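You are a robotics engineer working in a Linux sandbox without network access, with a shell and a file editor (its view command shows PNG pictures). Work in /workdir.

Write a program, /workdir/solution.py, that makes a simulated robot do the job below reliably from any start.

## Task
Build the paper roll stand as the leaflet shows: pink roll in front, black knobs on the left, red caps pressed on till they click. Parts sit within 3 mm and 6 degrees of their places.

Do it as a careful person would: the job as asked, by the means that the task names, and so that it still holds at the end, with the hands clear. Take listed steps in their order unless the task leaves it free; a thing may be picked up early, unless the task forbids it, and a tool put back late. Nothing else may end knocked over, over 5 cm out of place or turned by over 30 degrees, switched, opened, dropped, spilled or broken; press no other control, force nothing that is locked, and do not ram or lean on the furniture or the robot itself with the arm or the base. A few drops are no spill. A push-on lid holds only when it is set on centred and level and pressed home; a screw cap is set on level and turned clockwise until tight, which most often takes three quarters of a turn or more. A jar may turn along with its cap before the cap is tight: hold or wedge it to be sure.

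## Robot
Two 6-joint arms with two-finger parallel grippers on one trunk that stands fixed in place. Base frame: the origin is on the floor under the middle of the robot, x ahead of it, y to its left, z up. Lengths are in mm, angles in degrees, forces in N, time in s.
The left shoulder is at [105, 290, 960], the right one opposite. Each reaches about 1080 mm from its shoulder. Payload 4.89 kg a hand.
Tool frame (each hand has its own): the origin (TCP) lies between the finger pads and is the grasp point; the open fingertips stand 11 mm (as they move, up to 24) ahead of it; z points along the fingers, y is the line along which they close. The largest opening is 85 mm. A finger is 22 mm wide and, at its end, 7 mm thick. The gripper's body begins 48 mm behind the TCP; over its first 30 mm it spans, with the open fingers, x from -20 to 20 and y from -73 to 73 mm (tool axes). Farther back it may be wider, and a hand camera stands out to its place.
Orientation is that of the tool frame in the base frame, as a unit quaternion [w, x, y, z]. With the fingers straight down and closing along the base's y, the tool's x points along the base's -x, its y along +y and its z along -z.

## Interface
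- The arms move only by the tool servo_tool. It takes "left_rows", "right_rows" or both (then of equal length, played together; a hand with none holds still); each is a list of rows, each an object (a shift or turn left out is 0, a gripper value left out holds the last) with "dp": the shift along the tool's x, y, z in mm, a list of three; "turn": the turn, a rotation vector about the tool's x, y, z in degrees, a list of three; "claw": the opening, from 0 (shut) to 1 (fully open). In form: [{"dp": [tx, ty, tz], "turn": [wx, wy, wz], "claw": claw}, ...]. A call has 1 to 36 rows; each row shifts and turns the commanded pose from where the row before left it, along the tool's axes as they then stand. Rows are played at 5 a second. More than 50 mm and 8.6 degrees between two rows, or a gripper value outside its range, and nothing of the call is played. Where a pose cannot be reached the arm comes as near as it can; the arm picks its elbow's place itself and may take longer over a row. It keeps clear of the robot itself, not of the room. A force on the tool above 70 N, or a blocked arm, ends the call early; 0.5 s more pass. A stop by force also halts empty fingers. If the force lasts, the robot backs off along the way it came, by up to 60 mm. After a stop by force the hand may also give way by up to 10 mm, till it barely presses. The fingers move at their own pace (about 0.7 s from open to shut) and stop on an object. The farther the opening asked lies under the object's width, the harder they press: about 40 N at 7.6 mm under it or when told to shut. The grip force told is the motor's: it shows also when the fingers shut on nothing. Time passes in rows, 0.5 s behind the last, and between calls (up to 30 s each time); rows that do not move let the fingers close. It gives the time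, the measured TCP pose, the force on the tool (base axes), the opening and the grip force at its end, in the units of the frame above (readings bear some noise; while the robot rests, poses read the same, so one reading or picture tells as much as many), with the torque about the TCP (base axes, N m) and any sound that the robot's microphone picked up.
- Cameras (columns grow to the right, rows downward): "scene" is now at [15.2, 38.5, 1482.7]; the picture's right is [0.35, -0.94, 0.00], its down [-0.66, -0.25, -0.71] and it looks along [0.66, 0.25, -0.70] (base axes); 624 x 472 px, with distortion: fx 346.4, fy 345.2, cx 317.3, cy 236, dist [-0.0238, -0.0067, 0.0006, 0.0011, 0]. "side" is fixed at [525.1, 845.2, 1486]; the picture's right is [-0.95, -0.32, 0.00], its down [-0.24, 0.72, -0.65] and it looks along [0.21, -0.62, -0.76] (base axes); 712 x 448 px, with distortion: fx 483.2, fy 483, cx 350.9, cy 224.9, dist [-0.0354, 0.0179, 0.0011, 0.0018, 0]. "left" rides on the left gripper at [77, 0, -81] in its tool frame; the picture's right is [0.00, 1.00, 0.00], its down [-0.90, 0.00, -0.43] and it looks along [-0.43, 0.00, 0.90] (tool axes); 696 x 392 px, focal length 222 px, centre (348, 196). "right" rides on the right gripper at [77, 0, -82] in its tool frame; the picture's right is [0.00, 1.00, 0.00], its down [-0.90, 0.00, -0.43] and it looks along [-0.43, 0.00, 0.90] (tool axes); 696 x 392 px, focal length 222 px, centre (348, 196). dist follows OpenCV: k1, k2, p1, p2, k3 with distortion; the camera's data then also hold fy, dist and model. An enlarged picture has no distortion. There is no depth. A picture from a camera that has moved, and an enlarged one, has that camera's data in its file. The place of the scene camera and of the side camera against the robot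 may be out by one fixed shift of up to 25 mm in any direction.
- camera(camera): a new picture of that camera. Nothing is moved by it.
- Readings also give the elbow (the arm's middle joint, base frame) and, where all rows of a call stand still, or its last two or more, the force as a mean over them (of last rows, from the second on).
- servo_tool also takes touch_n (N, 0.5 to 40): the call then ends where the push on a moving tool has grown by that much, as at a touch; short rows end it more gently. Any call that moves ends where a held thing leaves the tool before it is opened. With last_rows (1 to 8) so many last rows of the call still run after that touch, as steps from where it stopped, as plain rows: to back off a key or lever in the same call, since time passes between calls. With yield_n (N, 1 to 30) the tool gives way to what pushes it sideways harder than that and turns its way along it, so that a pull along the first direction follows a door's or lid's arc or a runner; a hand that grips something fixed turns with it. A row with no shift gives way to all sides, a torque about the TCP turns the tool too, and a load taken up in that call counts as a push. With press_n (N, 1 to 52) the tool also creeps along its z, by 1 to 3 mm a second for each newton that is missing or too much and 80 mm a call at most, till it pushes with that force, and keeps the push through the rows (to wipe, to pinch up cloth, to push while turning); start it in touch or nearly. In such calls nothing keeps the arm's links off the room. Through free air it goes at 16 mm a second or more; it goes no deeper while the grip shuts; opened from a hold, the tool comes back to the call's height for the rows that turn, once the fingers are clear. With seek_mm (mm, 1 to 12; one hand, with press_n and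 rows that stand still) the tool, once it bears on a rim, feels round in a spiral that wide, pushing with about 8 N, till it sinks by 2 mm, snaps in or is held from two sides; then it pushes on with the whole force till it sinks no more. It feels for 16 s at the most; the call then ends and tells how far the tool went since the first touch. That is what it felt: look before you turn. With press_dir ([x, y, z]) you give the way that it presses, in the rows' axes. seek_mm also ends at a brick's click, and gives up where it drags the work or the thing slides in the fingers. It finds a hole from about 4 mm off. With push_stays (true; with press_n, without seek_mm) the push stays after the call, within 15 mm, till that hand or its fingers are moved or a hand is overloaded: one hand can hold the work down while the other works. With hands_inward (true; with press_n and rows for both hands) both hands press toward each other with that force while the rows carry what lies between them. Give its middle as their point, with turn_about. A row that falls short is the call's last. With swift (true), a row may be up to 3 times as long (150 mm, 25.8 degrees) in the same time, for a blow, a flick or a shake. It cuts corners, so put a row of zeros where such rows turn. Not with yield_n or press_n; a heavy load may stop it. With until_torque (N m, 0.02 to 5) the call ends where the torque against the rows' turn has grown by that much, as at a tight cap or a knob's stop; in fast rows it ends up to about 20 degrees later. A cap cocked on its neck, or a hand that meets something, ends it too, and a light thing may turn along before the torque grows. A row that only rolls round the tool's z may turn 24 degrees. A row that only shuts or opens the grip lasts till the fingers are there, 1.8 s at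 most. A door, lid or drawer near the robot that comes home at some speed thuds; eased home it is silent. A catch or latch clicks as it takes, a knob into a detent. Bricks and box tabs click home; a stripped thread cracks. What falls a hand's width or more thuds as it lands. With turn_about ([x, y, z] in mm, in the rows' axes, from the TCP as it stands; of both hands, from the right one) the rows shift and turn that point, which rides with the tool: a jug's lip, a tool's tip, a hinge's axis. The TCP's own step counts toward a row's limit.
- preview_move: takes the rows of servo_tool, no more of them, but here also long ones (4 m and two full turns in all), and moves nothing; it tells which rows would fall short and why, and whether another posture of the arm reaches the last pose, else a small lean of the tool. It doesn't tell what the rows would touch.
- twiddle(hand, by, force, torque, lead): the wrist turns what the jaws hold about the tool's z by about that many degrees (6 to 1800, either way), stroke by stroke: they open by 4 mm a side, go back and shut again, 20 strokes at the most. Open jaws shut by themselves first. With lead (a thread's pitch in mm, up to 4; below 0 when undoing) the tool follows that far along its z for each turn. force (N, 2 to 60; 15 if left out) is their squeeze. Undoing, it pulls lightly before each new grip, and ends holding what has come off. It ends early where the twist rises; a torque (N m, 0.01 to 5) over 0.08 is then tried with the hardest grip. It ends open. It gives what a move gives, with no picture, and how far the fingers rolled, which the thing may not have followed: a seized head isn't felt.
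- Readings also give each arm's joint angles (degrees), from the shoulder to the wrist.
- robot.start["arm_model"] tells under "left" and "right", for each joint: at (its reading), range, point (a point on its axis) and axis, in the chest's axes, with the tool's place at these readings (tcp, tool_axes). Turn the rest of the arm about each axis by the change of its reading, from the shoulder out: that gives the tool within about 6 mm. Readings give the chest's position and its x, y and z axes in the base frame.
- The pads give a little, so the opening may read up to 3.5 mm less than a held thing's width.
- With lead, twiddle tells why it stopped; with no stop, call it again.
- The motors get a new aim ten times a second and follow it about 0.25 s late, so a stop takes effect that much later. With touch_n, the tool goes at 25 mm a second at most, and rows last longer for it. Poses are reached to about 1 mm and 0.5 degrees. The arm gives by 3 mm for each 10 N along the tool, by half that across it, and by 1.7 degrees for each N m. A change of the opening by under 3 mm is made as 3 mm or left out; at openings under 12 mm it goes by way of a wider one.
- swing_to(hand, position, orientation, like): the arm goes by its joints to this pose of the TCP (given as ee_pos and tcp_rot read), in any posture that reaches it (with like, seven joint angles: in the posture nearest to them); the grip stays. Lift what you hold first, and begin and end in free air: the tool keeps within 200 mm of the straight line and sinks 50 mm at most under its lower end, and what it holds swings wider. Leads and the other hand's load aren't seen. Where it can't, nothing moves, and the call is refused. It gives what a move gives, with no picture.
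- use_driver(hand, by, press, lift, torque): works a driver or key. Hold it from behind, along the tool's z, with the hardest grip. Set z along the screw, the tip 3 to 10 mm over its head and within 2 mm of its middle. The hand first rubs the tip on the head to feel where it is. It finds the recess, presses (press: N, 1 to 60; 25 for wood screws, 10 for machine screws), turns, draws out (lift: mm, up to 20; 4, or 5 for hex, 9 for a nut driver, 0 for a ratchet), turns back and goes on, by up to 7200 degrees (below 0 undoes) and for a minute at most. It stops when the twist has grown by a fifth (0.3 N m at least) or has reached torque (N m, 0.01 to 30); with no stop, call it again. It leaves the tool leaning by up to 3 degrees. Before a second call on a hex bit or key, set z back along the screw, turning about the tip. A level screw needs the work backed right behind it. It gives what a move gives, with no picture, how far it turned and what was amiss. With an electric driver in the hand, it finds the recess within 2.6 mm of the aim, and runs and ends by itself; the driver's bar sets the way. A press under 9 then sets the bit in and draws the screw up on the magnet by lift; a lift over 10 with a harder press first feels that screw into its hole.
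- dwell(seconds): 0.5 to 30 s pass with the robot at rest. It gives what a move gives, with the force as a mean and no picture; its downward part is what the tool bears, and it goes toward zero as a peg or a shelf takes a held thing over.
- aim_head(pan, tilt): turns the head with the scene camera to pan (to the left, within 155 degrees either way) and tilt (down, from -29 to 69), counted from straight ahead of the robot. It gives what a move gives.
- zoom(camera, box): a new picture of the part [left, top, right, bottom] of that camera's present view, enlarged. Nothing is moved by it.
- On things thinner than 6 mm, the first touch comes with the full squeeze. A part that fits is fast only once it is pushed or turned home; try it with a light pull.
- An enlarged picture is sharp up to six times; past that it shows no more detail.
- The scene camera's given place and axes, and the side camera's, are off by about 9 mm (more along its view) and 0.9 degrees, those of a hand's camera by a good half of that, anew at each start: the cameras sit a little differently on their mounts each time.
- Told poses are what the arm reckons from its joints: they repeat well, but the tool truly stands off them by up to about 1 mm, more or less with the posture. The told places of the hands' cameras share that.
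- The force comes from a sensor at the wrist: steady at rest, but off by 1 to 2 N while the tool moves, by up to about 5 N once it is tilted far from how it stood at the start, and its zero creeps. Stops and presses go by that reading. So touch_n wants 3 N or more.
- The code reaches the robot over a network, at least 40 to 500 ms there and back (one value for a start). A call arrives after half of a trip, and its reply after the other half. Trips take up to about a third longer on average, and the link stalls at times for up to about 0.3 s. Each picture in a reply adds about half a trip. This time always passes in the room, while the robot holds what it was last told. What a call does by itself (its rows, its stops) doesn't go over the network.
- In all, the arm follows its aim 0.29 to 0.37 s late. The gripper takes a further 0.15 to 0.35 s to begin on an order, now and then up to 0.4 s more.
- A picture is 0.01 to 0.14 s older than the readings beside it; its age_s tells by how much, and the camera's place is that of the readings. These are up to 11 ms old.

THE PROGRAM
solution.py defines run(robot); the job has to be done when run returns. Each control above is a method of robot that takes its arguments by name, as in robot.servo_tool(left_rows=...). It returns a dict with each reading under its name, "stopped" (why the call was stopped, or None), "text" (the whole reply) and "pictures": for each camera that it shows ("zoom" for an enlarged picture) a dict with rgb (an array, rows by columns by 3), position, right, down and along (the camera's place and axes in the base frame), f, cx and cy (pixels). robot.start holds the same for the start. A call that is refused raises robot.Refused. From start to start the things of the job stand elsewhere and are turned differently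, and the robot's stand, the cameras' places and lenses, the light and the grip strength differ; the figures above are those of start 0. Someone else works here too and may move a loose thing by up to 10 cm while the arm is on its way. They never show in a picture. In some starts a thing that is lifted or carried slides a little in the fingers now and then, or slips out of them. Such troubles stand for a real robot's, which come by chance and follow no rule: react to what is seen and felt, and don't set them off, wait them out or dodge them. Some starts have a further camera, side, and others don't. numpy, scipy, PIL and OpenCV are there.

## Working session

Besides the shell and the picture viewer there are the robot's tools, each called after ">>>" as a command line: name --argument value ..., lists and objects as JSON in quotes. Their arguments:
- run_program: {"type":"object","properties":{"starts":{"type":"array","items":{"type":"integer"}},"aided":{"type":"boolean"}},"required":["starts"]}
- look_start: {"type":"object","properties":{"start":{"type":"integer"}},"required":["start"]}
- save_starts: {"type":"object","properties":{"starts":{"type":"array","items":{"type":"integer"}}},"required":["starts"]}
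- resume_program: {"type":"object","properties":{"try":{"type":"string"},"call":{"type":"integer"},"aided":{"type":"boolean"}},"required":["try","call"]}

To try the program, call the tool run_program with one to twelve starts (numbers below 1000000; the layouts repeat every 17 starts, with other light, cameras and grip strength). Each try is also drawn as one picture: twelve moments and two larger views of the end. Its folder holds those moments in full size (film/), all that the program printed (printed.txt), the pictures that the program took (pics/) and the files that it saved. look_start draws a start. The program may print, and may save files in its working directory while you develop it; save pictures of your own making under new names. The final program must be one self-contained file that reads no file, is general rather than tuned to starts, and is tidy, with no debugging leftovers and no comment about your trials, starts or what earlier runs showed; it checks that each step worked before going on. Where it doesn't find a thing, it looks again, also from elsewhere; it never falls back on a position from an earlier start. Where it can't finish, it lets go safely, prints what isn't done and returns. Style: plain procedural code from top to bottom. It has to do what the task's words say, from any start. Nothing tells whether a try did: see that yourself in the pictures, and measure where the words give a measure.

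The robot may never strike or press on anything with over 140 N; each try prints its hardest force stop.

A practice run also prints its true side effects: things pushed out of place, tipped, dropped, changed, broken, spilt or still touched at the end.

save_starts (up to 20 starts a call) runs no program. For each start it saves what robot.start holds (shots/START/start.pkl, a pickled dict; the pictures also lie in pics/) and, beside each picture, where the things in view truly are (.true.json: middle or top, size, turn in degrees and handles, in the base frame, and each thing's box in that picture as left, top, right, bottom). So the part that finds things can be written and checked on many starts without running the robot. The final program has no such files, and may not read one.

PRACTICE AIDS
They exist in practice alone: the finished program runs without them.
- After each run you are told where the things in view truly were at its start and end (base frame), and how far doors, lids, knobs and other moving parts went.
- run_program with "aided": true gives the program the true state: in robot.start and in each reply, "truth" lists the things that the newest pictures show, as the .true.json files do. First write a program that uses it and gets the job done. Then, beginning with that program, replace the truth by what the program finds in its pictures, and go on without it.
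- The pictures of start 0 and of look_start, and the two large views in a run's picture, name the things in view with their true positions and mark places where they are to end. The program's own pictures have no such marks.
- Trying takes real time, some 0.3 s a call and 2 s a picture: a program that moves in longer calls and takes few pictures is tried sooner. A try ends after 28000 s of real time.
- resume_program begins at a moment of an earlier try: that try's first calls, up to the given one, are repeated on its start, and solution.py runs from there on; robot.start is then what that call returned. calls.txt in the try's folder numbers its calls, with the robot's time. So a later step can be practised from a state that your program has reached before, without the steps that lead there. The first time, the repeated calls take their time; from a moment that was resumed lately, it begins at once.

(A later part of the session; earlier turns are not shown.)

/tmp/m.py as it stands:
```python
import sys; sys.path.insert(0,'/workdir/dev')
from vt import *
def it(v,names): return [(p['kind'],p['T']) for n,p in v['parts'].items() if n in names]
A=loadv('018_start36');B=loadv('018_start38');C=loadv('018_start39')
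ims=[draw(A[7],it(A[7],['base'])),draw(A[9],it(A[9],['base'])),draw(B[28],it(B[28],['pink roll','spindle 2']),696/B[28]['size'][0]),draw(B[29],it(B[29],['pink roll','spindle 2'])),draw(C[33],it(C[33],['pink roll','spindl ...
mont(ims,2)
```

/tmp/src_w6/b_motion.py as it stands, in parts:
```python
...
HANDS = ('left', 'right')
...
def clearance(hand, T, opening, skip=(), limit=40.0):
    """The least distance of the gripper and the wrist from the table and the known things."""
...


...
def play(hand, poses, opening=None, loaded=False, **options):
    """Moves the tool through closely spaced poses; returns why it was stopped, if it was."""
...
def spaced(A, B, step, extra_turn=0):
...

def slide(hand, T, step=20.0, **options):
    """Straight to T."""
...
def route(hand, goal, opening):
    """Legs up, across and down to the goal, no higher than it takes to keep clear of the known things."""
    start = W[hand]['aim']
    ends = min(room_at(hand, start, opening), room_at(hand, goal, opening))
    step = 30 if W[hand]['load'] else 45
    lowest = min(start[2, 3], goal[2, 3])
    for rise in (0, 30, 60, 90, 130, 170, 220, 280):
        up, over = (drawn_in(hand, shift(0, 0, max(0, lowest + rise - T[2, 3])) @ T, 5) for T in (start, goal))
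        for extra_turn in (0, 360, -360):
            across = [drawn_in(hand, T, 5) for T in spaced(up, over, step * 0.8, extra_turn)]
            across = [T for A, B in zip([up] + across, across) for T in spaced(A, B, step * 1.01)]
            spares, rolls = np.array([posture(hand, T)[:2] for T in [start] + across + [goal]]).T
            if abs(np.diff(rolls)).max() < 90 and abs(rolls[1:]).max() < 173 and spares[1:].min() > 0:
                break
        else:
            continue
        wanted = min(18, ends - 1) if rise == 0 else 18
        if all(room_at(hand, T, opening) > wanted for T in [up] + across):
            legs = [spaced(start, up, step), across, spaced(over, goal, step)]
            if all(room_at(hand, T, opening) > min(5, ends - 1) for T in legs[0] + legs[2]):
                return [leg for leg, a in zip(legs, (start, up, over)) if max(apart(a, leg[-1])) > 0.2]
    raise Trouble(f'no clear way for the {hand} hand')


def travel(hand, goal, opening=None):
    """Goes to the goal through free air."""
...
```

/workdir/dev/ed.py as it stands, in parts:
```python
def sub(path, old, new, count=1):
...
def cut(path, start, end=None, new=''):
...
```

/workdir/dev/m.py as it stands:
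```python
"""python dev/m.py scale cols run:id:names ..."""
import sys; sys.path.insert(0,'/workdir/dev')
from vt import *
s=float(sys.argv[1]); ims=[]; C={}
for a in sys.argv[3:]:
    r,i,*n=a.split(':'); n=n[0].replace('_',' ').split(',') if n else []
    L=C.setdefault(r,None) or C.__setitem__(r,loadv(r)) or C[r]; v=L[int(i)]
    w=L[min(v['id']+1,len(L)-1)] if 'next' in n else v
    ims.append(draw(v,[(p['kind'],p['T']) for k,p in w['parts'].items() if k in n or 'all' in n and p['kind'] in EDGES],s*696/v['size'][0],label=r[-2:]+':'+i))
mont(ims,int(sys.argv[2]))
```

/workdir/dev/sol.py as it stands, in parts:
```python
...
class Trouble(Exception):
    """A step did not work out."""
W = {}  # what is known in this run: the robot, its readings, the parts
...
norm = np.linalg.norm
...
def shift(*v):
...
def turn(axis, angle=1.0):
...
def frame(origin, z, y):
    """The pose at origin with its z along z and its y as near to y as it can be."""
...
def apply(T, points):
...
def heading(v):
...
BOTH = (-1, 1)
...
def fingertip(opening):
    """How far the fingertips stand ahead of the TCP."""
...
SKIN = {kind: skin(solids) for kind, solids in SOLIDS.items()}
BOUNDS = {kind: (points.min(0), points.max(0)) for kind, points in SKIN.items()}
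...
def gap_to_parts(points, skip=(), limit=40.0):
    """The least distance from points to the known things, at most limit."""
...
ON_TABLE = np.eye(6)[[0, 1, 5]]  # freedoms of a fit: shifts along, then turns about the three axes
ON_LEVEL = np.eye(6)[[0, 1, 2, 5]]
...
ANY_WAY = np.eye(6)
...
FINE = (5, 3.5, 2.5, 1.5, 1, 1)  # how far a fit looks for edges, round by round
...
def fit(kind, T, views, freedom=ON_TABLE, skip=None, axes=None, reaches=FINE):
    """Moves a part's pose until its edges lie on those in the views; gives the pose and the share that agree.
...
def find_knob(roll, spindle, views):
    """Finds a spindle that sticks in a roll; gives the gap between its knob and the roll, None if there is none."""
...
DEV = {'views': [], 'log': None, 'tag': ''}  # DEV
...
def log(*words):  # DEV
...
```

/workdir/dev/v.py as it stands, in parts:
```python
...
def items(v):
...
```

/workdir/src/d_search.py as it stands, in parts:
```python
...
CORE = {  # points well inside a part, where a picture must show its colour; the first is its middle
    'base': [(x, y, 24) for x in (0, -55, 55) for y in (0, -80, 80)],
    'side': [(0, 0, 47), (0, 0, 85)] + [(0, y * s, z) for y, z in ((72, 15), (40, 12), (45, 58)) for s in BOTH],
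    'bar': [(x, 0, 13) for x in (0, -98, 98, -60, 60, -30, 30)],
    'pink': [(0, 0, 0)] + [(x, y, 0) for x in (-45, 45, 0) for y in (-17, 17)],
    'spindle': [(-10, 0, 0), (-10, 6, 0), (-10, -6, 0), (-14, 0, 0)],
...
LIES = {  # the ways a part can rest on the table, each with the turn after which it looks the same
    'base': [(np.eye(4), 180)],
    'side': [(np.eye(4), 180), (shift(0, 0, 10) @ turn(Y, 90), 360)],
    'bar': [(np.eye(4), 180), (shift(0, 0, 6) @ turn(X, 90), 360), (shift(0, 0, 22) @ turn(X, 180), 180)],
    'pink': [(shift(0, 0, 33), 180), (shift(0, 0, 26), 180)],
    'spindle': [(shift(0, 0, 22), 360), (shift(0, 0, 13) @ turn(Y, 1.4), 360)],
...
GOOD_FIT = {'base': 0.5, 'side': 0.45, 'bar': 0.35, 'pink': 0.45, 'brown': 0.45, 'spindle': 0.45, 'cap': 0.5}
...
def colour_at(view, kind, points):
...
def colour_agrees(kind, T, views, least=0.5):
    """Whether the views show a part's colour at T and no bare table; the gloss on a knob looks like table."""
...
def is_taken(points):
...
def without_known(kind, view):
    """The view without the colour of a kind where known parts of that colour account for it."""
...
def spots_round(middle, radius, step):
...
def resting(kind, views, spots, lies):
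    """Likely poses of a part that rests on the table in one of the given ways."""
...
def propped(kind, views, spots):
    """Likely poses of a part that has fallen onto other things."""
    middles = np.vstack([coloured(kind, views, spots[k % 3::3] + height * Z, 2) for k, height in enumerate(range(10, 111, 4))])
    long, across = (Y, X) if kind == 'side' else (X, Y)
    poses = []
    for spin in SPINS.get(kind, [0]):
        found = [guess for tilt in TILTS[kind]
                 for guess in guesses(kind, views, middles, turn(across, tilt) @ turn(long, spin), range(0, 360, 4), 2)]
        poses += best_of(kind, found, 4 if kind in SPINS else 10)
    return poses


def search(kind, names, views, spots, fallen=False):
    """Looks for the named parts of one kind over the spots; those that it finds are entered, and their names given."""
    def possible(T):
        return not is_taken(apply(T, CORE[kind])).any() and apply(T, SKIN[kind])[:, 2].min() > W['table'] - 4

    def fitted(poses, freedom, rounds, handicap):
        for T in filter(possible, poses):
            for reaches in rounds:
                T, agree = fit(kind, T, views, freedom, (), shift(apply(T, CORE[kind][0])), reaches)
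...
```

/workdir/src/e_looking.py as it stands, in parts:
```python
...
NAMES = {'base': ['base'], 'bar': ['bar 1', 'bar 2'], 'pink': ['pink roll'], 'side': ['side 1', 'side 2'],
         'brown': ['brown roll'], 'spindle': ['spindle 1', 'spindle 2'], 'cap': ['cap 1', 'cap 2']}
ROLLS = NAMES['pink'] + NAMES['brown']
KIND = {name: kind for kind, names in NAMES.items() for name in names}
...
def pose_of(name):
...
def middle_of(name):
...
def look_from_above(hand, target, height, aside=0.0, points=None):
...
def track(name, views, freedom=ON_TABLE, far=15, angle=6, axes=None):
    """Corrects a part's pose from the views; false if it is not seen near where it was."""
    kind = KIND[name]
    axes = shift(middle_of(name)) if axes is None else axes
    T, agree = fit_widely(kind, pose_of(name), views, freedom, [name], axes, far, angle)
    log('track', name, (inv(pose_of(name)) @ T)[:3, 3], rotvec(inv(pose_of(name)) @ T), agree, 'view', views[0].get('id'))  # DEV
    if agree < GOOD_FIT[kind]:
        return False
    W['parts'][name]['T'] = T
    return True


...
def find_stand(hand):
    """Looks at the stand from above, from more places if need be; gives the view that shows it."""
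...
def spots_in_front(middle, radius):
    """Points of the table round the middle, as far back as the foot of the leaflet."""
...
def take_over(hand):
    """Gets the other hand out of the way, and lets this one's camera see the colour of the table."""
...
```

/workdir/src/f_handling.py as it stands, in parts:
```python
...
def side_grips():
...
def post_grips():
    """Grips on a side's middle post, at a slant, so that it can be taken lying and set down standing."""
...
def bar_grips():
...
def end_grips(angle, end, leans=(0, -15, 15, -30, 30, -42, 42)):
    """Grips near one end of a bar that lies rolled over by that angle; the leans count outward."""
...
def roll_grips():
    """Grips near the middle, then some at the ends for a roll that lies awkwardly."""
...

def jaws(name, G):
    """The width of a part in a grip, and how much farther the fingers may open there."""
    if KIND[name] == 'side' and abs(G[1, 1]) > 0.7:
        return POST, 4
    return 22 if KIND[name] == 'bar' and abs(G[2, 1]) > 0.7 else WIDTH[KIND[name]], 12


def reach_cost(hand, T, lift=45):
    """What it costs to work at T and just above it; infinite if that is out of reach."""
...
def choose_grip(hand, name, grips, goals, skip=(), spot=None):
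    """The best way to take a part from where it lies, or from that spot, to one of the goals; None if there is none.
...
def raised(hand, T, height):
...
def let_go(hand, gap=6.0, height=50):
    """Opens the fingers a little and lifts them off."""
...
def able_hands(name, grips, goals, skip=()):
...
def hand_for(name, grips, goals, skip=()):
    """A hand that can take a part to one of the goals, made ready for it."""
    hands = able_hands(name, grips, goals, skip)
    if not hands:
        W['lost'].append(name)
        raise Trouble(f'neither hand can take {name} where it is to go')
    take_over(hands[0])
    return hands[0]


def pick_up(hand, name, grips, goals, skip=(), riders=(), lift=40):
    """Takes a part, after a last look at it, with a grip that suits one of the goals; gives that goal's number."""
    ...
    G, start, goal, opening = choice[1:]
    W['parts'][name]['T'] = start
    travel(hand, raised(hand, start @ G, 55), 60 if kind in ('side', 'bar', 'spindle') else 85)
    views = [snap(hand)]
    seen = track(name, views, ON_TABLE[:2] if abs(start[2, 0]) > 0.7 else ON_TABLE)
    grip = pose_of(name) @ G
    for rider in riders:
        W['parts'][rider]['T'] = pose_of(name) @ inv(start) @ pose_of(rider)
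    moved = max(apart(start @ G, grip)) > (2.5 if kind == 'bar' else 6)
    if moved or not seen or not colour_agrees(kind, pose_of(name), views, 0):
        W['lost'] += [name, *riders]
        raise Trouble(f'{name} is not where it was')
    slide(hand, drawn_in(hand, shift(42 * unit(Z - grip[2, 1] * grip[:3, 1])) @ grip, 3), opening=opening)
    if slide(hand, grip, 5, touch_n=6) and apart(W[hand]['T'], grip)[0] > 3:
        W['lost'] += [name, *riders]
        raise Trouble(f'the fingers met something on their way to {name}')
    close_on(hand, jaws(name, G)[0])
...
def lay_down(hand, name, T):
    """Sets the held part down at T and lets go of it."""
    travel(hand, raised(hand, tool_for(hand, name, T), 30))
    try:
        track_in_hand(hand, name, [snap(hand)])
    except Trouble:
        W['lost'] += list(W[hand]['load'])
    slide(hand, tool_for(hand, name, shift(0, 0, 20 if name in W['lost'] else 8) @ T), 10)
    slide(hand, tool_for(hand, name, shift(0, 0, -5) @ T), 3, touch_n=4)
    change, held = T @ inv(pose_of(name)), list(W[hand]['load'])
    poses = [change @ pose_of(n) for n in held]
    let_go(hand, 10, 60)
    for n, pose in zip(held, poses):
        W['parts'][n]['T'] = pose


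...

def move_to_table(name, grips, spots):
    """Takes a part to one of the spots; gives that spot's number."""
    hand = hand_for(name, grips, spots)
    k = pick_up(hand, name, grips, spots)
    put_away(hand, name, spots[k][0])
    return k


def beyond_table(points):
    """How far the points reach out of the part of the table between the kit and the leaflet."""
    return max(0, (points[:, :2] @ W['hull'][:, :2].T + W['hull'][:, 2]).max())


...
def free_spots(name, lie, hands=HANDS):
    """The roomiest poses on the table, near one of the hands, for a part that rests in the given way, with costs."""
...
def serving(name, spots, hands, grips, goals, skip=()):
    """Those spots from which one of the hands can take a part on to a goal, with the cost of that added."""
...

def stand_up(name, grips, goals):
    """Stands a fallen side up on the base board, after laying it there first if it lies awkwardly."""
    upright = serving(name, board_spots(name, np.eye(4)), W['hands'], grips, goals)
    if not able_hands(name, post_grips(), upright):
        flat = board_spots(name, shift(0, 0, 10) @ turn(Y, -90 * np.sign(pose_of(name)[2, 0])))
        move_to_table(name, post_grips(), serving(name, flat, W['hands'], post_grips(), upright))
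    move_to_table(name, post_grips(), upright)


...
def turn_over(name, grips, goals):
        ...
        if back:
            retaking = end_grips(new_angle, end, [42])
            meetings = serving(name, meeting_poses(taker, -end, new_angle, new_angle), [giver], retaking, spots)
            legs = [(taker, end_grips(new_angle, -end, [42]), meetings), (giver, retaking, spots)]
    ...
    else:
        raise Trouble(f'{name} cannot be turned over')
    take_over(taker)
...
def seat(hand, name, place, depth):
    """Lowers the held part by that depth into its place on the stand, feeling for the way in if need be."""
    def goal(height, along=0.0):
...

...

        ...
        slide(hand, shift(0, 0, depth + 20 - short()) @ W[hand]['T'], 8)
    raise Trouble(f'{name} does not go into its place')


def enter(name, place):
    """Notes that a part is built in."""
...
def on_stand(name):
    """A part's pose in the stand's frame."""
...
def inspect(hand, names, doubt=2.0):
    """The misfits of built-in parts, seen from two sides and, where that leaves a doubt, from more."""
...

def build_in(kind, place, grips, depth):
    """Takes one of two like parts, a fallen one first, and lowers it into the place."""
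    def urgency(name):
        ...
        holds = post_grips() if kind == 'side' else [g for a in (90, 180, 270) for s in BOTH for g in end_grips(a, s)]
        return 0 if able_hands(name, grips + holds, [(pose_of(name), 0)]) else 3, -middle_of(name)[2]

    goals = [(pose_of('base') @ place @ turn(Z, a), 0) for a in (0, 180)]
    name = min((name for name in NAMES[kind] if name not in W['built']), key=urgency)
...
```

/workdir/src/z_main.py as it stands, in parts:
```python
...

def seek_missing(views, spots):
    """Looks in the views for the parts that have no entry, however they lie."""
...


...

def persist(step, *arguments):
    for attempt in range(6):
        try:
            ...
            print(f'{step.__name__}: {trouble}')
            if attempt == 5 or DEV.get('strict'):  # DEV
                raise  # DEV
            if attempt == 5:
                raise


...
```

```bash
cd /workdir; python dev/l.py 027_start114 140 520 | grep -v "^[0-9]* grip" | head -64
```

```text
144  left {5} [945.3 204.2 836.1] F [-0.7 0.1 0.1] w 20.0 stop 8 (left hand): touch
144 seat side 2 0 [-0.1 -0.0 0.1] [-0.7 0.1 0.1]
152 stand ok v16
164 stand ok v17
164 stand ok v17
164 stand ok v17
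164 track side 2 [-0.2 0.2 0.1] [0.09 -0.03 -0.04] 0.76 view 16
164 misfits {'side 2': 0.3}
177 track bar 1 [0.3 -0.56 0.] [0. 0. 0.03] 1.0 view 18
183  left {6} [698.8 228.2 767.4] F [-0.4 0.4 0.5] w 20.9 
185 closed 11.9 F [-0.2 0.2 0.5] 27.9
196 stand ok v19
196 in hand bar 1 [0. 0. 0.] [0. 0. 0.] 0.88 view 19
201  left {5} [866.7 275.1 802.4] F [-0.5 0. 0.3] w 11.9 stop 10 (left hand): touch
201 seat bar 1 0 [-0.2 -0.5 -0.4] [-0.5 0. 0.3]
213 stand ok v20
226 stand ok v21
226 stand ok v21
226 stand ok v21
226 track bar 1 [-0.02 0. 0.1] [-0. 0.12 0.] 0.81 view 20
226 misfits {'bar 1': 0.3}
244 track bar 2 [0.23 -0.39 0.] [0. 0. -0.01] 0.93 view 22
250  left {6} [652.8 201. 768.] F [-0.3 0.3 0.5] w 22.3 
252 closed 11.9 F [-0.4 0.4 0.6] 26.7
259  left {} [739.2 172.4 898.] F [-0.1 0. 0.2] w 2.9 heard: thud | stop 7 (left hand): the held thing left the tool; the commanded pose is now the measur
259 TROUBLE bar 2 slipped out of the fingers
263 stand ok v23
270 search bar 2 [709 184 738] up [0. 0. 1.] [0.79 0.55 0.55 0.5
278 track bar 2 [-0.29 -0.13 0.] [0. 0. -0.06] 0.93 view 26
284  left {6} [701.9 223.6 767.7] F [-0.3 0.1 0.7] w 16.8 
286 closed 11.9 F [-0.5 0. 0.7] 23.6
294  left {} [783.2 162.9 897.3] F [-0.5 0.5 0.4] w 27.5 heard: thud
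294 TEST DROP ['bar 2'] [783.2 162.9 897.3]
294 TROUBLE bar 2 slipped (test)
298 stand ok v27
305 search bar 2 [697 80 738] up [0. 0. 1.] [0.87 0.87 0.83 0.78
311 track bar 2 [0.17 -0.97 0.] [0. 0. 0.17] 0.86 view 30
317  left {6} [698.5 80.9 767.4] F [-0.1 0.2 0.6] w 22.3 
319 closed 11.9 F [-1.3 -0.1 2.2] 26.7
329 stand ok v31
329 in hand bar 2 [0. -0. 0.] [0. -0. -0.] 0.86 view 31
335  left {5} [859.6 132.9 810.5] F [0. 0.4 0.8] w 11.9 stop 9 (left hand): touch
335 seat bar 2 0 [-0.3 0.0 7.8] [0. 0.4 0.8]
338  left {6} [861.3 133. 813.8] F [-0.2 0.4 -1.3] w 11.9 
339  left {5} [861.2 133. 810.1] F [-0.9 0.5 1.] w 11.9 stop 4 (left hand): touch
339 seat bar 2 2 [-1.9 -0.1 7.4] [-0.9 0.5 1.]
343  left {6} [857.8 133.2 814.4] F [-0.5 0.7 -0.9] w 11.9 
344  left {5} [857.8 133.2 810.2] F [-1. -0.3 1.9] w 11.9 stop 4 (left hand): touch
344 seat bar 2 -2 [1.4 -0.0 7.5] [-1. -0.3 1.9]
348  left {6} [862.8 133.2 813.7] F [-0.3 0. -0.7] w 11.9 
350  left {5} [862.8 132.9 810.3] F [-0.1 -0.3 0.8] w 11.9 stop 5 (left hand): touch
350 seat bar 2 4 [-3.5 -0.1 7.6] [-0.1 -0.3 0.8]
353  left {6} [855.5 133.5 814.1] F [0. 0.5 -0.7] w 11.9 
355  left {5} [855.8 133.2 810.2] F [-0.3 0.1 0.7] w 11.9 stop 4 (left hand): touch
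355 seat bar 2 -4 [3.4 0.0 7.5] [-0.3 0.1 0.7]
358  left {6} [865.2 132.7 814.] F [-0.7 0.4 -1.2] w 11.9 
360  left {5} [865.4 132.5 810.2] F [-0.2 0.2 1.3] w 11.9 stop 5 (left hand): touch
360 seat bar 2 6 [-6.2 0.0 7.5] [-0.2 0.2 1.3]
364  left {6} [853.3 133.3 814.6] F [-0.5 0. -0.7] w 11.9 
366  left {5} [853.8 133.3 810.2] F [-1.2 0. 2.2] w 11.9 stop 5 (left hand): touch
366 seat bar 2 -6 [5.4 0.0 7.5] [-1.2 0. 2.2]
370 stand ok v32
370 in hand bar 2 [-0. 0. 0.] [-0. -0. -0.] 0.84 view 32
376  left {5} [860. 133. 810.3] F [-0.3 0.2 0.5] w 11.9 stop 9 (left hand): touch
```

```bash
cd /workdir; python dev/l.py 027_start119 290 730 | grep -v "^[0-9]* \(grip\|stand ok\)" | head -50; echo; python dev/l.py 027_start112 300 730 | grep -v "^[0-9]* \(grip\|stand ok\)" | grep -B3 -A12 "TEST DROP" | head -60
```

```text
295 TEST DROP ['spindle 1'] [611. 278.9 838.6]
295 TROUBLE spindle 1 slipped (test)
297  left {} [611. 278.9 838.7] F [-0.1 1.7 0.1] w 40.5 heard: thud
309 track spindle 2 [-0.36 0.79 0.] [0. 0. -0.13] 0.82 view 35
309 knob 1 0.0 [-138 0. -1.5] view 35
309 knob 0 0 view 35
309 search spindle 1 [683 564 751] up [-0.02 0. 1.] [0.31 0.29 0.29 0.29
322 knob 1 0.0 [-138 0. -1.5] view 35
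322 knob 0 0 view 35
322 search spindle 1 [682 563 751] up [-0.02 0. 1.] [0.26 0.25 0.25 0.25
348 knob 1 0.28 [-134 1.45 -1.5] view 35
348 knob 0 0 view 35
348 search spindle 1 [660 573 760] up [0. 0. 1.] [0.3 0.24 0.24 0.23
379 track spindle 1 [15 14 0.03] [0. -0. -2.44] 0.29 view 41
379 TROUBLE spindle 1 is not where it was
390 track spindle 2 [0.13 -0.17 0.] [0. 0. -0.02] 0.83 view 43
390 knob 0 0 view 43
390 knob 2 0.3 [-72 -0. -1.5] view 43
390 search spindle 1 [680 565 751] up [-0.02 0. 1.] [0.33 0.29 0.28 0.28
406 knob 0 0 view 43
406 knob 2 0.28 [-72 0. -1.5] view 43
406 search spindle 1 [679 564 751] up [-0.02 0. 1.] [0.29 0.29 0.29 0.28
439 knob 0 0 view 43
439 knob 2 0.22 [-72 0. -1.5] view 43
439 search spindle 1 [710 178 760] up [0. 0. 1.] [0.32 0.26 0.26 0.26
475 track spindle 1 [15 14 0.03] [0. -0. -2.23] 0.31 view 49
475 TROUBLE spindle 1 is not where it was
486 track spindle 2 [0.08 -0.07 0.] [0. 0. 0.02] 0.81 view 51
486 knob 2 0.0 [-138 0. -1.5] view 51
486 knob 2 0.25 [-71 -0. -1.5] view 51
486 search spindle 1 [683 564 751] up [-0.02 0. 1.] [0.29 0.28 0.26 0.26
499 knob 2 0.0 [-138 0. -1.5] view 51
499 knob 2 0.27 [-71 -0. -1.5] view 51
499 search spindle 1 [679 563 751] up [-0.02 0. 1.] [0.25 0.25 0.24 0.24
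527 knob 2 0.4 [-147 0.94 -3.5] view 51
527 knob 2 0.25 [-70 0. -1.5] view 51
527 search spindle 1 [676 570 760] up [0. 0. 1.] [0.29 0.25 0.24 0.23
561 track spindle 1 [15 14 0.03] [0. -0. -2.23] 0.32 view 57
561 TROUBLE spindle 1 is not where it was
572 track spindle 2 [-0.41 0.27 0.] [0. 0. -0.01] 0.82 view 59
572 knob 0 0 view 59
572 knob 2 0.35 [-71 0. -1.5] view 59
572 search spindle 1 [682 566 751] up [-0.02 0. 1.] [0.31 0.31 0.31 0.3
587 knob 0 0 view 59
587 knob 2 0.32 [-71 0. -1.5] view 59
587 search spindle 1 [680 563 751] up [-0.02 0. 1.] [0.28 0.27 0.27 0.27
616 knob 1 0.34 [-137 2.08 -1.5] view 59
616 knob 2 0.26 [-71 0. -1.5] view 59
616 search spindle 1 [710 179 760] up [0. 0. 1.] [0.31 0.24 0.24 0.23
653 track spindle 1 [15 15 0.03] [0. -0. -2.26] 0.26 view 65

373  left {6} [800.8 0.7 777.6] F [0.4 0.5 -0.3] w 63.3 
375 closed 50.7 F [-0.3 0.3 0.2] 39.5
384 in hand pink roll [0.28 0. -0.64] [0. -0.71 -0.] 0.73 view 41
387 TEST DROP ['pink roll', 'spindle 1'] [847.6 237.3 889.8]
387 TROUBLE pink roll slipped (test)
407 search pink roll [847 237 823] up [-0. 0.02 1.] [0.88 0.87 0.87 0.87
407 knob 4 0.37 [-99 0. -1.5] view 43
407 knob 1 0.22 [-251 -1.64 -3.5] view 43
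407 search spindle 1 [786 197 797] up [0.25 0.02 0.97] [0.37 0.36 0.35 0.34
428 knob 7 0.36 [-99 0. -1.5] view 43
428 knob 5 0.21 [-251 -1.38 -3.5] view 43
428 search spindle 1 [855 374 752] up [-0.02 0. 1.] [0.3 0.3 0.29 0.29
457 knob 13 0.25 [-99 -0. -1.5] view 43
457 knob 5 0.17 [-84 -0. -1.5] view 43
457 search spindle 1 [787 -312 752] up [-0.02 0. 1.] [0.35 0.35 0.34 0.34
492 track pink roll [0.14 -0.26 0.01] [0. -0. -0.08] 0.98 view 49
```

```bash
cd /workdir; for r in 113 117 118 128; do echo == $r; python dev/l.py 027_start$r | grep -v "^[0-9]* \(grip\|stand ok\| \)" | grep -A7 "TEST DROP" | tail -9; done; grep -h "left the tool" runs/027*/log.txt | sed 's/  */ /g' | cut -c1-50
```

```text
== 113
--
839 TEST DROP ['brown roll', 'spindle 1'] [693.5 -504.2 907.5]
839 TROUBLE brown roll slipped (test)
862 track cap 1 [0. -0.14 -0.22] [-0. -0. -0.] 0.75 view 87
862 track cap 2 [-0. -1.43 -0.13] [0. 0. -0.] 0.52 view 87
862 search brown roll []
862 search spindle 1 [447 -815 752] up [-0.02 0. 1.] [0.29 0.29 0.29 0.28
882 search brown roll [480 -421 764] up [0. 0. 1.] [0.34 0.31 0.3 0.3
882 search spindle 1 [351 -908 825] up [-0.37 0.02 0.93] [0.36 0.35 0.35 0.35
== 117
172 TEST DROP ['bar 2'] [750.1 205. 840.5]
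172 TROUBLE bar 2 slipped (test)
187 search bar 2 [711 210 739] up [0. 0. 1.] [0.88 0.64 0.58 0.57
187 TROUBLE neither hand can take bar 2 where it is to go
205 search bar 2 [711 210 738] up [0. 0. 1.] [0.91 0.7 0.64 0.64
205 TROUBLE neither hand can take bar 2 where it is to go
222 search bar 2 [711 210 738] up [0. 0. 1.] [0.94 0.7 0.63 0.63
222 TROUBLE neither hand can take bar 2 where it is to go
== 118
--
286 TEST DROP ['bar 2'] [696.7 -449.4 841.5]
286 TROUBLE bar 2 slipped (test)
298 search bar 2 [675 -418 739] up [0.01 0.08 1.] [0.65 0.65 0.59 0.52
298 TROUBLE neither hand can take bar 2 where it is to go
315 search bar 2 [674 -418 738] up [0. 0. 1.] [0.73 0.53 0.52 0.45
315 TROUBLE neither hand can take bar 2 where it is to go
329 search bar 2 [674 -418 738] up [0. 0. 1.] [0.64 0.5 0.48 0.43
329 TROUBLE neither hand can take bar 2 where it is to go
== 128
--
314 TEST DROP ['bar 2'] [671.1 -314.4 897.6]
314 TROUBLE bar 2 slipped (test)
324 search bar 2 [647 -272 739] up [0. 0. 1.] [0.82 0.6 0.6 0.55
331 track bar 2 [-0.24 -0.11 0.] [0. 0. -0.1] 0.96 view 38
337 closed 11.9 F [0.2 -0.2 0.1] 31.6
347 in hand bar 2 [0. 0. 0.] [-0. 0. -0.] 0.99 view 39
352 seat bar 2 0 [0.3 -0.6 -0.4] [-0.3 -0.1 0.3]
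364 track bar 2 [-0. 0. 0.11] [0. 0.02 -0.] 0.78 view 40
[461|193] right {} [ 765. -505.8 789.8] F [1.4 0.5
[702|302] right {} [ 589.1 -701.2 838.1] F [-0.5 0
[259|88] left {} [739.2 172.4 898. ] F [-0.1 0. 0.
[138|53] left {} [845.1 25.4 866.4] F [-0.4 -0.3 -
[547|221] left {} [768.2 157.8 788.7] F [-2.2 0.8 
[110|42] right {} [ 622.5 -557.9 870.4] F [ 0.2 -0
[281|119] right {} [ 705.4 -558.6 910.7] F [ 0.5 0
```

```bash
cd /workdir; python dev/l.py 027_start128 270 314 | grep "search\|TROUBLE\|stand"; OMP_NUM_THREADS=1 python dev/m.py 0.85 2 027_start113:87 027_start113:88 027_start112:43 027_start112:44 027_start117:24 027_start128:42
```

```text
281 TROUBLE bar 1 slipped out of the fingers
288 stand ok v31
293 search bar 1 [783 -666 745] up [-0. 0.99 -0.1] [0.79 0.47 0.46 0.45
314 TROUBLE bar 2 slipped (test)
```

View /workdir/pics/a.png

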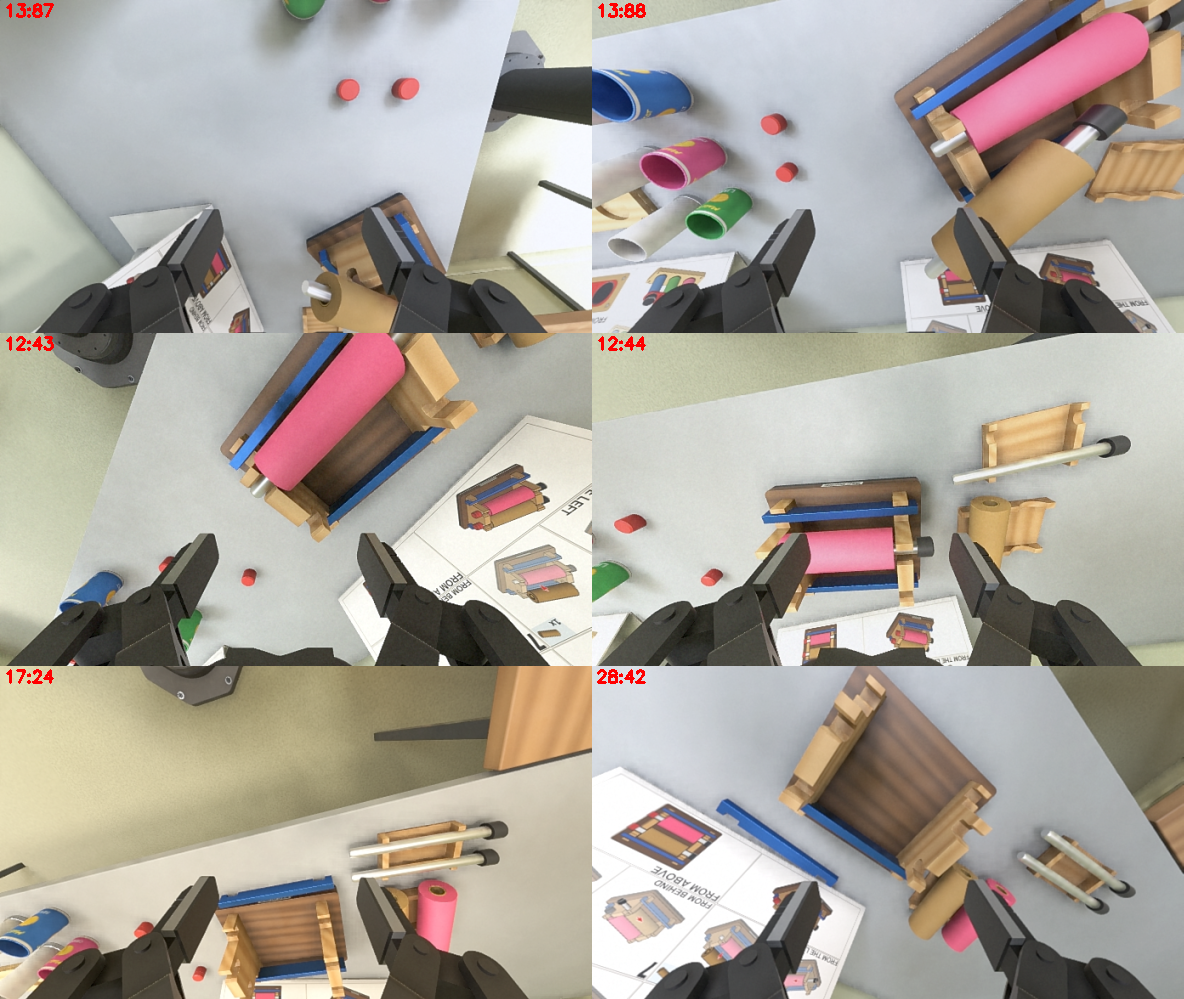

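```bash
cd /workdir; python - <<'E'
import sys; sys.path.insert(0,'dev')
from ed import *
# slower near the table
sub('b_motion.py',"step = 30 if W[hand]['load'] else 45","step = 28 if W[hand]['load'] or goal[2, 3] < W['table'] + 200 else 45")
# search
sub('d_search.py',"range(10, 111, 4)","range(10, 139, 4)")
cut('d_search.py','def search(kind',None,'''def search(kind, names, views, spots, fallen=False, sure=0.65):
    """Looks for the named parts of one kind over the spots; those that it finds are entered, and their names given.

    A fallen part is also sought on top of other things, unless a sure fit puts it on the table.
    """
    def possible(T):
        return not is_taken(apply(T, CORE[kind])).any() and apply(T, SKIN[kind])[:, 2].min() > W['table'] - 4

    def fitted(poses, freedom, rounds, handicap):
        for T in filter(possible, poses):
            for reaches in rounds:
                T, agree = fit(kind, T, views, freedom, (), shift(apply(T, CORE[kind][0])), reaches)
            if possible(T) and colour_agrees(kind, T, views):
                witnesses = sum((colour_at(view, kind, apply(T, CORE[kind])) > 0).mean() > 0.3 for view in views)
                yield agree - handicap + 0.2 * (witnesses > 1), agree, T

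    for name in names:
        W['parts'].pop(name, None)
    views = [without_known(kind, view) for view in views] if fallen else views
    poses, done = resting(kind, views, spots, LIES[kind][:3 if fallen else 1]), []
    for name in names:
        fits = list(fitted(poses, ON_LEVEL if kind in ('pink', 'brown') else ON_TABLE, [FINE], 0))
        if fallen and not any(agree > sure for _, agree, _ in fits):
            fits += fitted(propped(kind, views, spots), ANY_WAY, [(9, 7, 5, 5), FINE], 0.1)
        _, agree, T = max(fits, key=lambda result: result[0], default=(0, 0, None))
        log('search', name, *([] if T is None else [T[:3, 3], 'up', T[2, :3]]), np.sort([f[1] for f in fits])[::-1][:10])  # DEV
        if agree < max(GOOD_FIT[kind], 0.45 * fallen):
            break
        W['parts'][name] = {'kind': kind, 'T': T}
        done.append(name)
    return done


''')
sub('e_looking.py','''    """Corrects a part's pose from the views; false if it is not seen near where it was."""''','''    """Corrects a part's pose from the views; gives how well it fits, 0 if it is not seen near where it was."""''')
sub('e_looking.py','''        return False
    W['parts'][name]['T'] = T
    return True''','''        return 0
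    W['parts'][name]['T'] = T
    return agree''')
sub('f_handling.py',"(2.5 if kind == 'bar' else 6)","(2.5 if kind == 'bar' and seen < 0.8 else 6)")
sub('f_handling.py','''def beyond_table(points):
    """How far the points reach out of the part of the table between the kit and the leaflet."""
    return max(0, (points[:, :2] @ W['hull'][:, :2].T + W['hull'][:, 2]).max())
''','''def outside(points):
    """How far each point lies outside the part of the table between the kit and the leaflet."""
    return np.maximum(0, (points[:, :2] @ W['hull'][:, :2].T + W['hull'][:, 2]).max(1))


def beyond_table(points):
    return outside(points).max()
''')
sub('f_handling.py','''def move_to_table(name, grips, spots):
    """Takes a part to one of the spots; gives that spot's number."""
    hand = hand_for(name, grips, spots)
    k = pick_up(hand, name, grips, spots)
''','''def move_to_table(name, grips, spots, riders=()):
    """Takes a part to one of the spots; gives that spot's number."""
    hand = hand_for(name, grips, spots, riders)
    k = pick_up(hand, name, grips, spots, riders=riders)
''')
sub('f_handling.py','''def jaws(name, G):''','''def holds(name):
    """All the grips by which a part can be moved."""
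    if KIND[name] == 'bar':
        return bar_grips() + [grip for angle in range(0, 360, 90) for end in BOTH for grip in end_grips(angle, end)]
    if KIND[name] == 'side':
        return side_grips() + post_grips()
    return roll_grips() if name in ROLLS else (cap_grips if KIND[name] == 'cap' else spindle_grips)(True)


def jaws(name, G):''')
sub('f_handling.py','''def stand_up(name''','''def top_presses(name):
    """Tool poses that rest the shut fingertips on top of a part, with their costs."""
    T, kind = pose_of(name), KIND[name]
    points, axes = apply(T, SKIN[kind]), shift(apply(T, CORE[kind][0])) @ turn(Z, heading(T[:, 0]))
    tips = np.array([(9.5 * a, 6 * b, fingertip(0)) for a in BOTH for b in BOTH])
    tools = []
    for x, y, lean, swing, yaw in itertools.product((0, -50, 50), (0, -4, 4), (0, -25, 25), (0, -15, 15), range(0, 360, 90)):
        spot = apply(axes, [x, y, 0])
        under = points[norm((points - spot)[:, :2], axis=1) < 8]
        if len(under):
            G = axes @ turn(Y, lean) @ turn(X, swing) @ turn(Z, yaw) @ frame([0, 0, 0], -Z, Y)
            corners = apply(G, tips)
            lowest = corners[corners[:, 2] < corners[:, 2].min() + 0.5].mean(0)
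            cost = abs(x) / 25 + abs(y) / 4 + abs(lean) / 12 + abs(swing) / 5
            tools.append((shift(np.r_[spot[:2], under[:, 2].max()] - lowest) @ G, cost))
    return sorted(tools, key=lambda tool: tool[1])


def ways_out(name):
    """Free shifts along the table after which a part can be gripped, best first."""
    start, ways = pose_of(name), []
    points = apply(start, SKIN[KIND[name]][::3])
    least = min(4, gap_to_parts(points, [name, 'leaflet']) - 1)
    for angle, end, length in itertools.product((0, -15, 15, -30, 30, -60, 60, 90), BOTH, (35, 70, 120, 190)):
        move = end * length * turn(Z, heading(start[:, 0]) + angle)[:3, 0]
        out = beyond_table((middle_of(name) + move)[None])
        if out < 12 and all(gap_to_parts(points + t * move, [name, 'leaflet'], 8) > least for t in np.arange(0.1, 1.05, 0.1)):
            T = shift(move) @ start
            costs = [way[0] for way in (choose_grip(hand, name, holds(name), [(T, 0)], (), T) for hand in HANDS) if way]
            ways += [(min(costs) + length / 25 + abs(angle) / 15 + out / 4, move)] if costs else []
    return [move for _, move in sorted(ways, key=lambda way: way[0])]


def slide_free(name):
    """Draws a part that lies too close to others for a grip away from them, with the fingertips on its top."""
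    for move, hand, (G, _) in itertools.product(ways_out(name)[:12], W['hands'], top_presses(name)):
        if all(reach_cost(hand, T) < np.inf and clearance(hand, T, 0, [name], 8) > 0.5
               for T in (shift(t * move) @ G for t in (0, 1, 0.5))):
            break
    else:
        raise Trouble(f'{name} cannot be got at')
    log('slide free', name, move, hand, G[:3, 3], G[:3, 2])  # DEV
    take_over(hand)
    travel(hand, shift(0, 0, 25) @ G, 0)
    W['lost'].append(name)
    slide(hand, shift(0, 0, -6) @ G, 3, touch_n=5)
    play(hand, spaced(W[hand]['aim'], shift(move) @ W[hand]['aim'], 6), loaded=True)
    log('   slid', W[hand]['force'])  # DEV
    W['parts'][name]['T'] = shift(move) @ pose_of(name)
    slide(hand, raised(hand, W[hand]['aim'], 60), 10)


def stand_up(name''')
cut('f_handling.py','def build_in(kind',None,'''def lies_at(name, place, within):
    """Whether a part lies that near to a place on the stand."""
    ends = np.array(BOUNDS[KIND[name]])
    return norm(apply(on_stand(name), ends) - apply(place, ends), axis=1).max() < within


def bring_in(kind, place, grips, depth):
    """Takes one of two like parts, a fallen one first, and lowers it into the place; gives it and its way round."""
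    def urgency(name):
        if pose_of(name)[2, 2] > 0.99 and pose_of(name)[2, 3] < W['table'] + 5:
            return 1 if able_hands(name, grips, goals) else 2, norm(middle_of(name) - goals[0][0][:3, 3])
        return 0 if able_hands(name, holds(name), [(pose_of(name), 0)]) else 3, -middle_of(name)[2]

    goals = [(pose_of('base') @ place @ turn(Z, a), 0) for a in (0, 180)]
    name = min((name for name in NAMES[kind] if name not in W['built']), key=urgency)
    for _ in range(3):
        if able_hands(name, grips, goals):
            break
        if pose_of(name)[2, 2] < 0.8:
            (stand_up if kind == 'side' else turn_over)(name, grips, goals)
        else:
            move_to_table(name, holds(name), serving(name, free_spots(name, np.eye(4)), W['hands'], grips, goals))
    hand = hand_for(name, grips, goals)
    place = place @ turn(Z, 180 * pick_up(hand, name, grips, goals))
    seat(hand, name, place, depth)
    let_go(hand)
    return name, place


def build_in(kind, place, grips, depth):
    """Fills the place of a side or a bar, unless one has fallen right into it, and measures the result."""
    there = [(name, T) for name in NAMES[kind] for T in (place, place @ turn(Z, 180)) if lies_at(name, T, 3)]
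    name, place = there[0] if there else bring_in(kind, place, grips, depth)
    enter(name, place)
    if inspect(W['hands'][0], [name])[0] > 3:
        W['built'].remove(name)
        W['lost'].append(name)
        raise Trouble(f'{name} does not sit in its place')
    enter(name, place)


''')
sub('f_handling.py','''        raise Trouble(f'{name} cannot be turned over')''','''        W['lost'].append(name)
        raise Trouble(f'{name} cannot be turned over')''')
sub('f_handling.py','''    raise Trouble(f'{name} does not go into its place')''','''    W['lost'] += list(W[hand]['load'])
    raise Trouble(f'{name} does not go into its place')''')
cut('z_main.py','def seek_missing','def persist','''def seek(name, views, spots, sure):
    """Looks in the views for a part, however it lies; a spindle may stick in a roll."""
    W['parts'].pop(name, None)
    for roll in ROLLS if KIND[name] == 'spindle' else ():
        if W['threaded'].get(roll, name) == name and roll in W['parts'] and find_knob(roll, name, views) is not None:
            W['threaded'][roll] = name
            return True
    if search(KIND[name], [name], views, spots, True, sure):
        W['threaded'] = {roll: spindle for roll, spindle in W['threaded'].items() if spindle != name}
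    return name in W['parts']


def views_over(hand, targets, height, points=None):
    """Pictures from above those of the targets that the hand can get over."""
    views = []
    for target in targets:
        try:
            views.append(look_from_above(hand, target, height, points=points))
        except Trouble:
            continue
    return views


def flank_views(hand, name):
    """Enlarged pictures of a part from both its sides."""
    T, middle = pose_of(name), middle_of(name)
    axes = turn(Z, heading(T[:, int(KIND[name] == 'side')]))
    ends = middle + apply(axes, list(itertools.product((-130, 0, 130), (-35, 35), [0])))
    return views_over(hand, middle + apply(axes, [(0, -140, 0), (0, 140, 0)]), 240, ends)


def is_still_there(name, views):
    return track(name, views, far=0) and colour_agrees(KIND[name], pose_of(name), views, 0)


def find_again(hand):
    """Seeks the lost parts, and any that they have knocked, from more and more places."""
    last, views = np.r_[middle_of(W['lost'][0])[:2], W['table']], []
    near = [name for name in KIND if name not in ['base', *W['built'], *W['lost']] and norm(middle_of(name) - last) < 170]
    missing = set(W['lost'])
    for offsets, radius in (([(60, 20), (-60, -100)], 220), ([(190, -60), (-190, 0)], 360), ([(340, 0), (-340, -60)], 600)):
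        views += views_over(hand, [last + W['table frame'][:3, :3] @ [x, y, 0] for x, y in offsets], 280)
        if not views:
            continue
        old = {name: W['parts'].pop(name) for name in missing}
        old.update({name: W['parts'].pop(name) for name in near if not is_still_there(name, views)})
        spots = spots_in_front(last, radius)
        for name in filter(old.get, KIND):
            if seek(name, views, spots[outside(spots) < 130], 0.65):
                views += flank_views(hand, name)
                seek(name, views, spots_round(apply(pose_of(name), CORE[KIND[name]][0]), 25, 3), 0.9)
        missing, near = old.keys() - W['parts'].keys(), []
        W['parts'].update({name: old[name] for name in missing})
        if not missing:
            break
    W['lost'] = [name for name in W['lost'] if name in missing and not (views and is_still_there(name, views))]
    if W['lost']:
        raise Trouble(f"{W['lost'][0]} was not found")


def take_stock():
    """After a mishap: finds the stand and whatever is not where it was, and gets that clear for a grip."""
    hand = W['hands'][0]
    take_over(hand)
    find_stand(hand)
    for _ in range(3):
        loose = [name for name in W['lost'] if name not in [*W['built'], *W['threaded'].values()]]
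        if W['lost']:
            find_again(hand)
        for name in loose:
            on_table = apply(pose_of(name), SKIN[KIND[name]])[:, 2].min() < W['table'] + 5
            if on_table and not able_hands(name, holds(name), [(pose_of(name), 0)], W['threaded'].values()):
                slide_free(name)
                take_over(hand)
                break


''')
sub('z_main.py','for attempt in range(6):','for attempt in range(9):')
sub('z_main.py','if attempt == 5 or','if attempt == 8 or'); sub('z_main.py','if attempt == 5:','if attempt == 8:')
E
python dev/l.py 027_start112 490 560 | grep -v "^[0-9]* \(grip\|stand ok\)" | head
```

```text
492 track pink roll [0.14 -0.26 0.01] [0. -0. -0.08] 0.98 view 49
492 knob 3 0.26 [-98 -0. -1.5] view 49
492 TROUBLE the pink roll with spindle 1 is not where it was
500 search pink roll [847 237 823] up [-0. 0.01 1.] [0.88 0.88 0.87 0.87
500 knob 6 0.34 [-100 -0. -1.5] view 51
500 knob 0 0 view 51
500 search spindle 1 [813 372 752] up [-0.02 0. 1.] [0.3 0.3 0.29 0.28
524 knob 8 0.38 [-98 -0. -1.5] view 51
524 knob 0 0 view 51
524 search spindle 1 [807 349 752] up [-0.02 -0. 1.] [0.36 0.36 0.35 0.31
```

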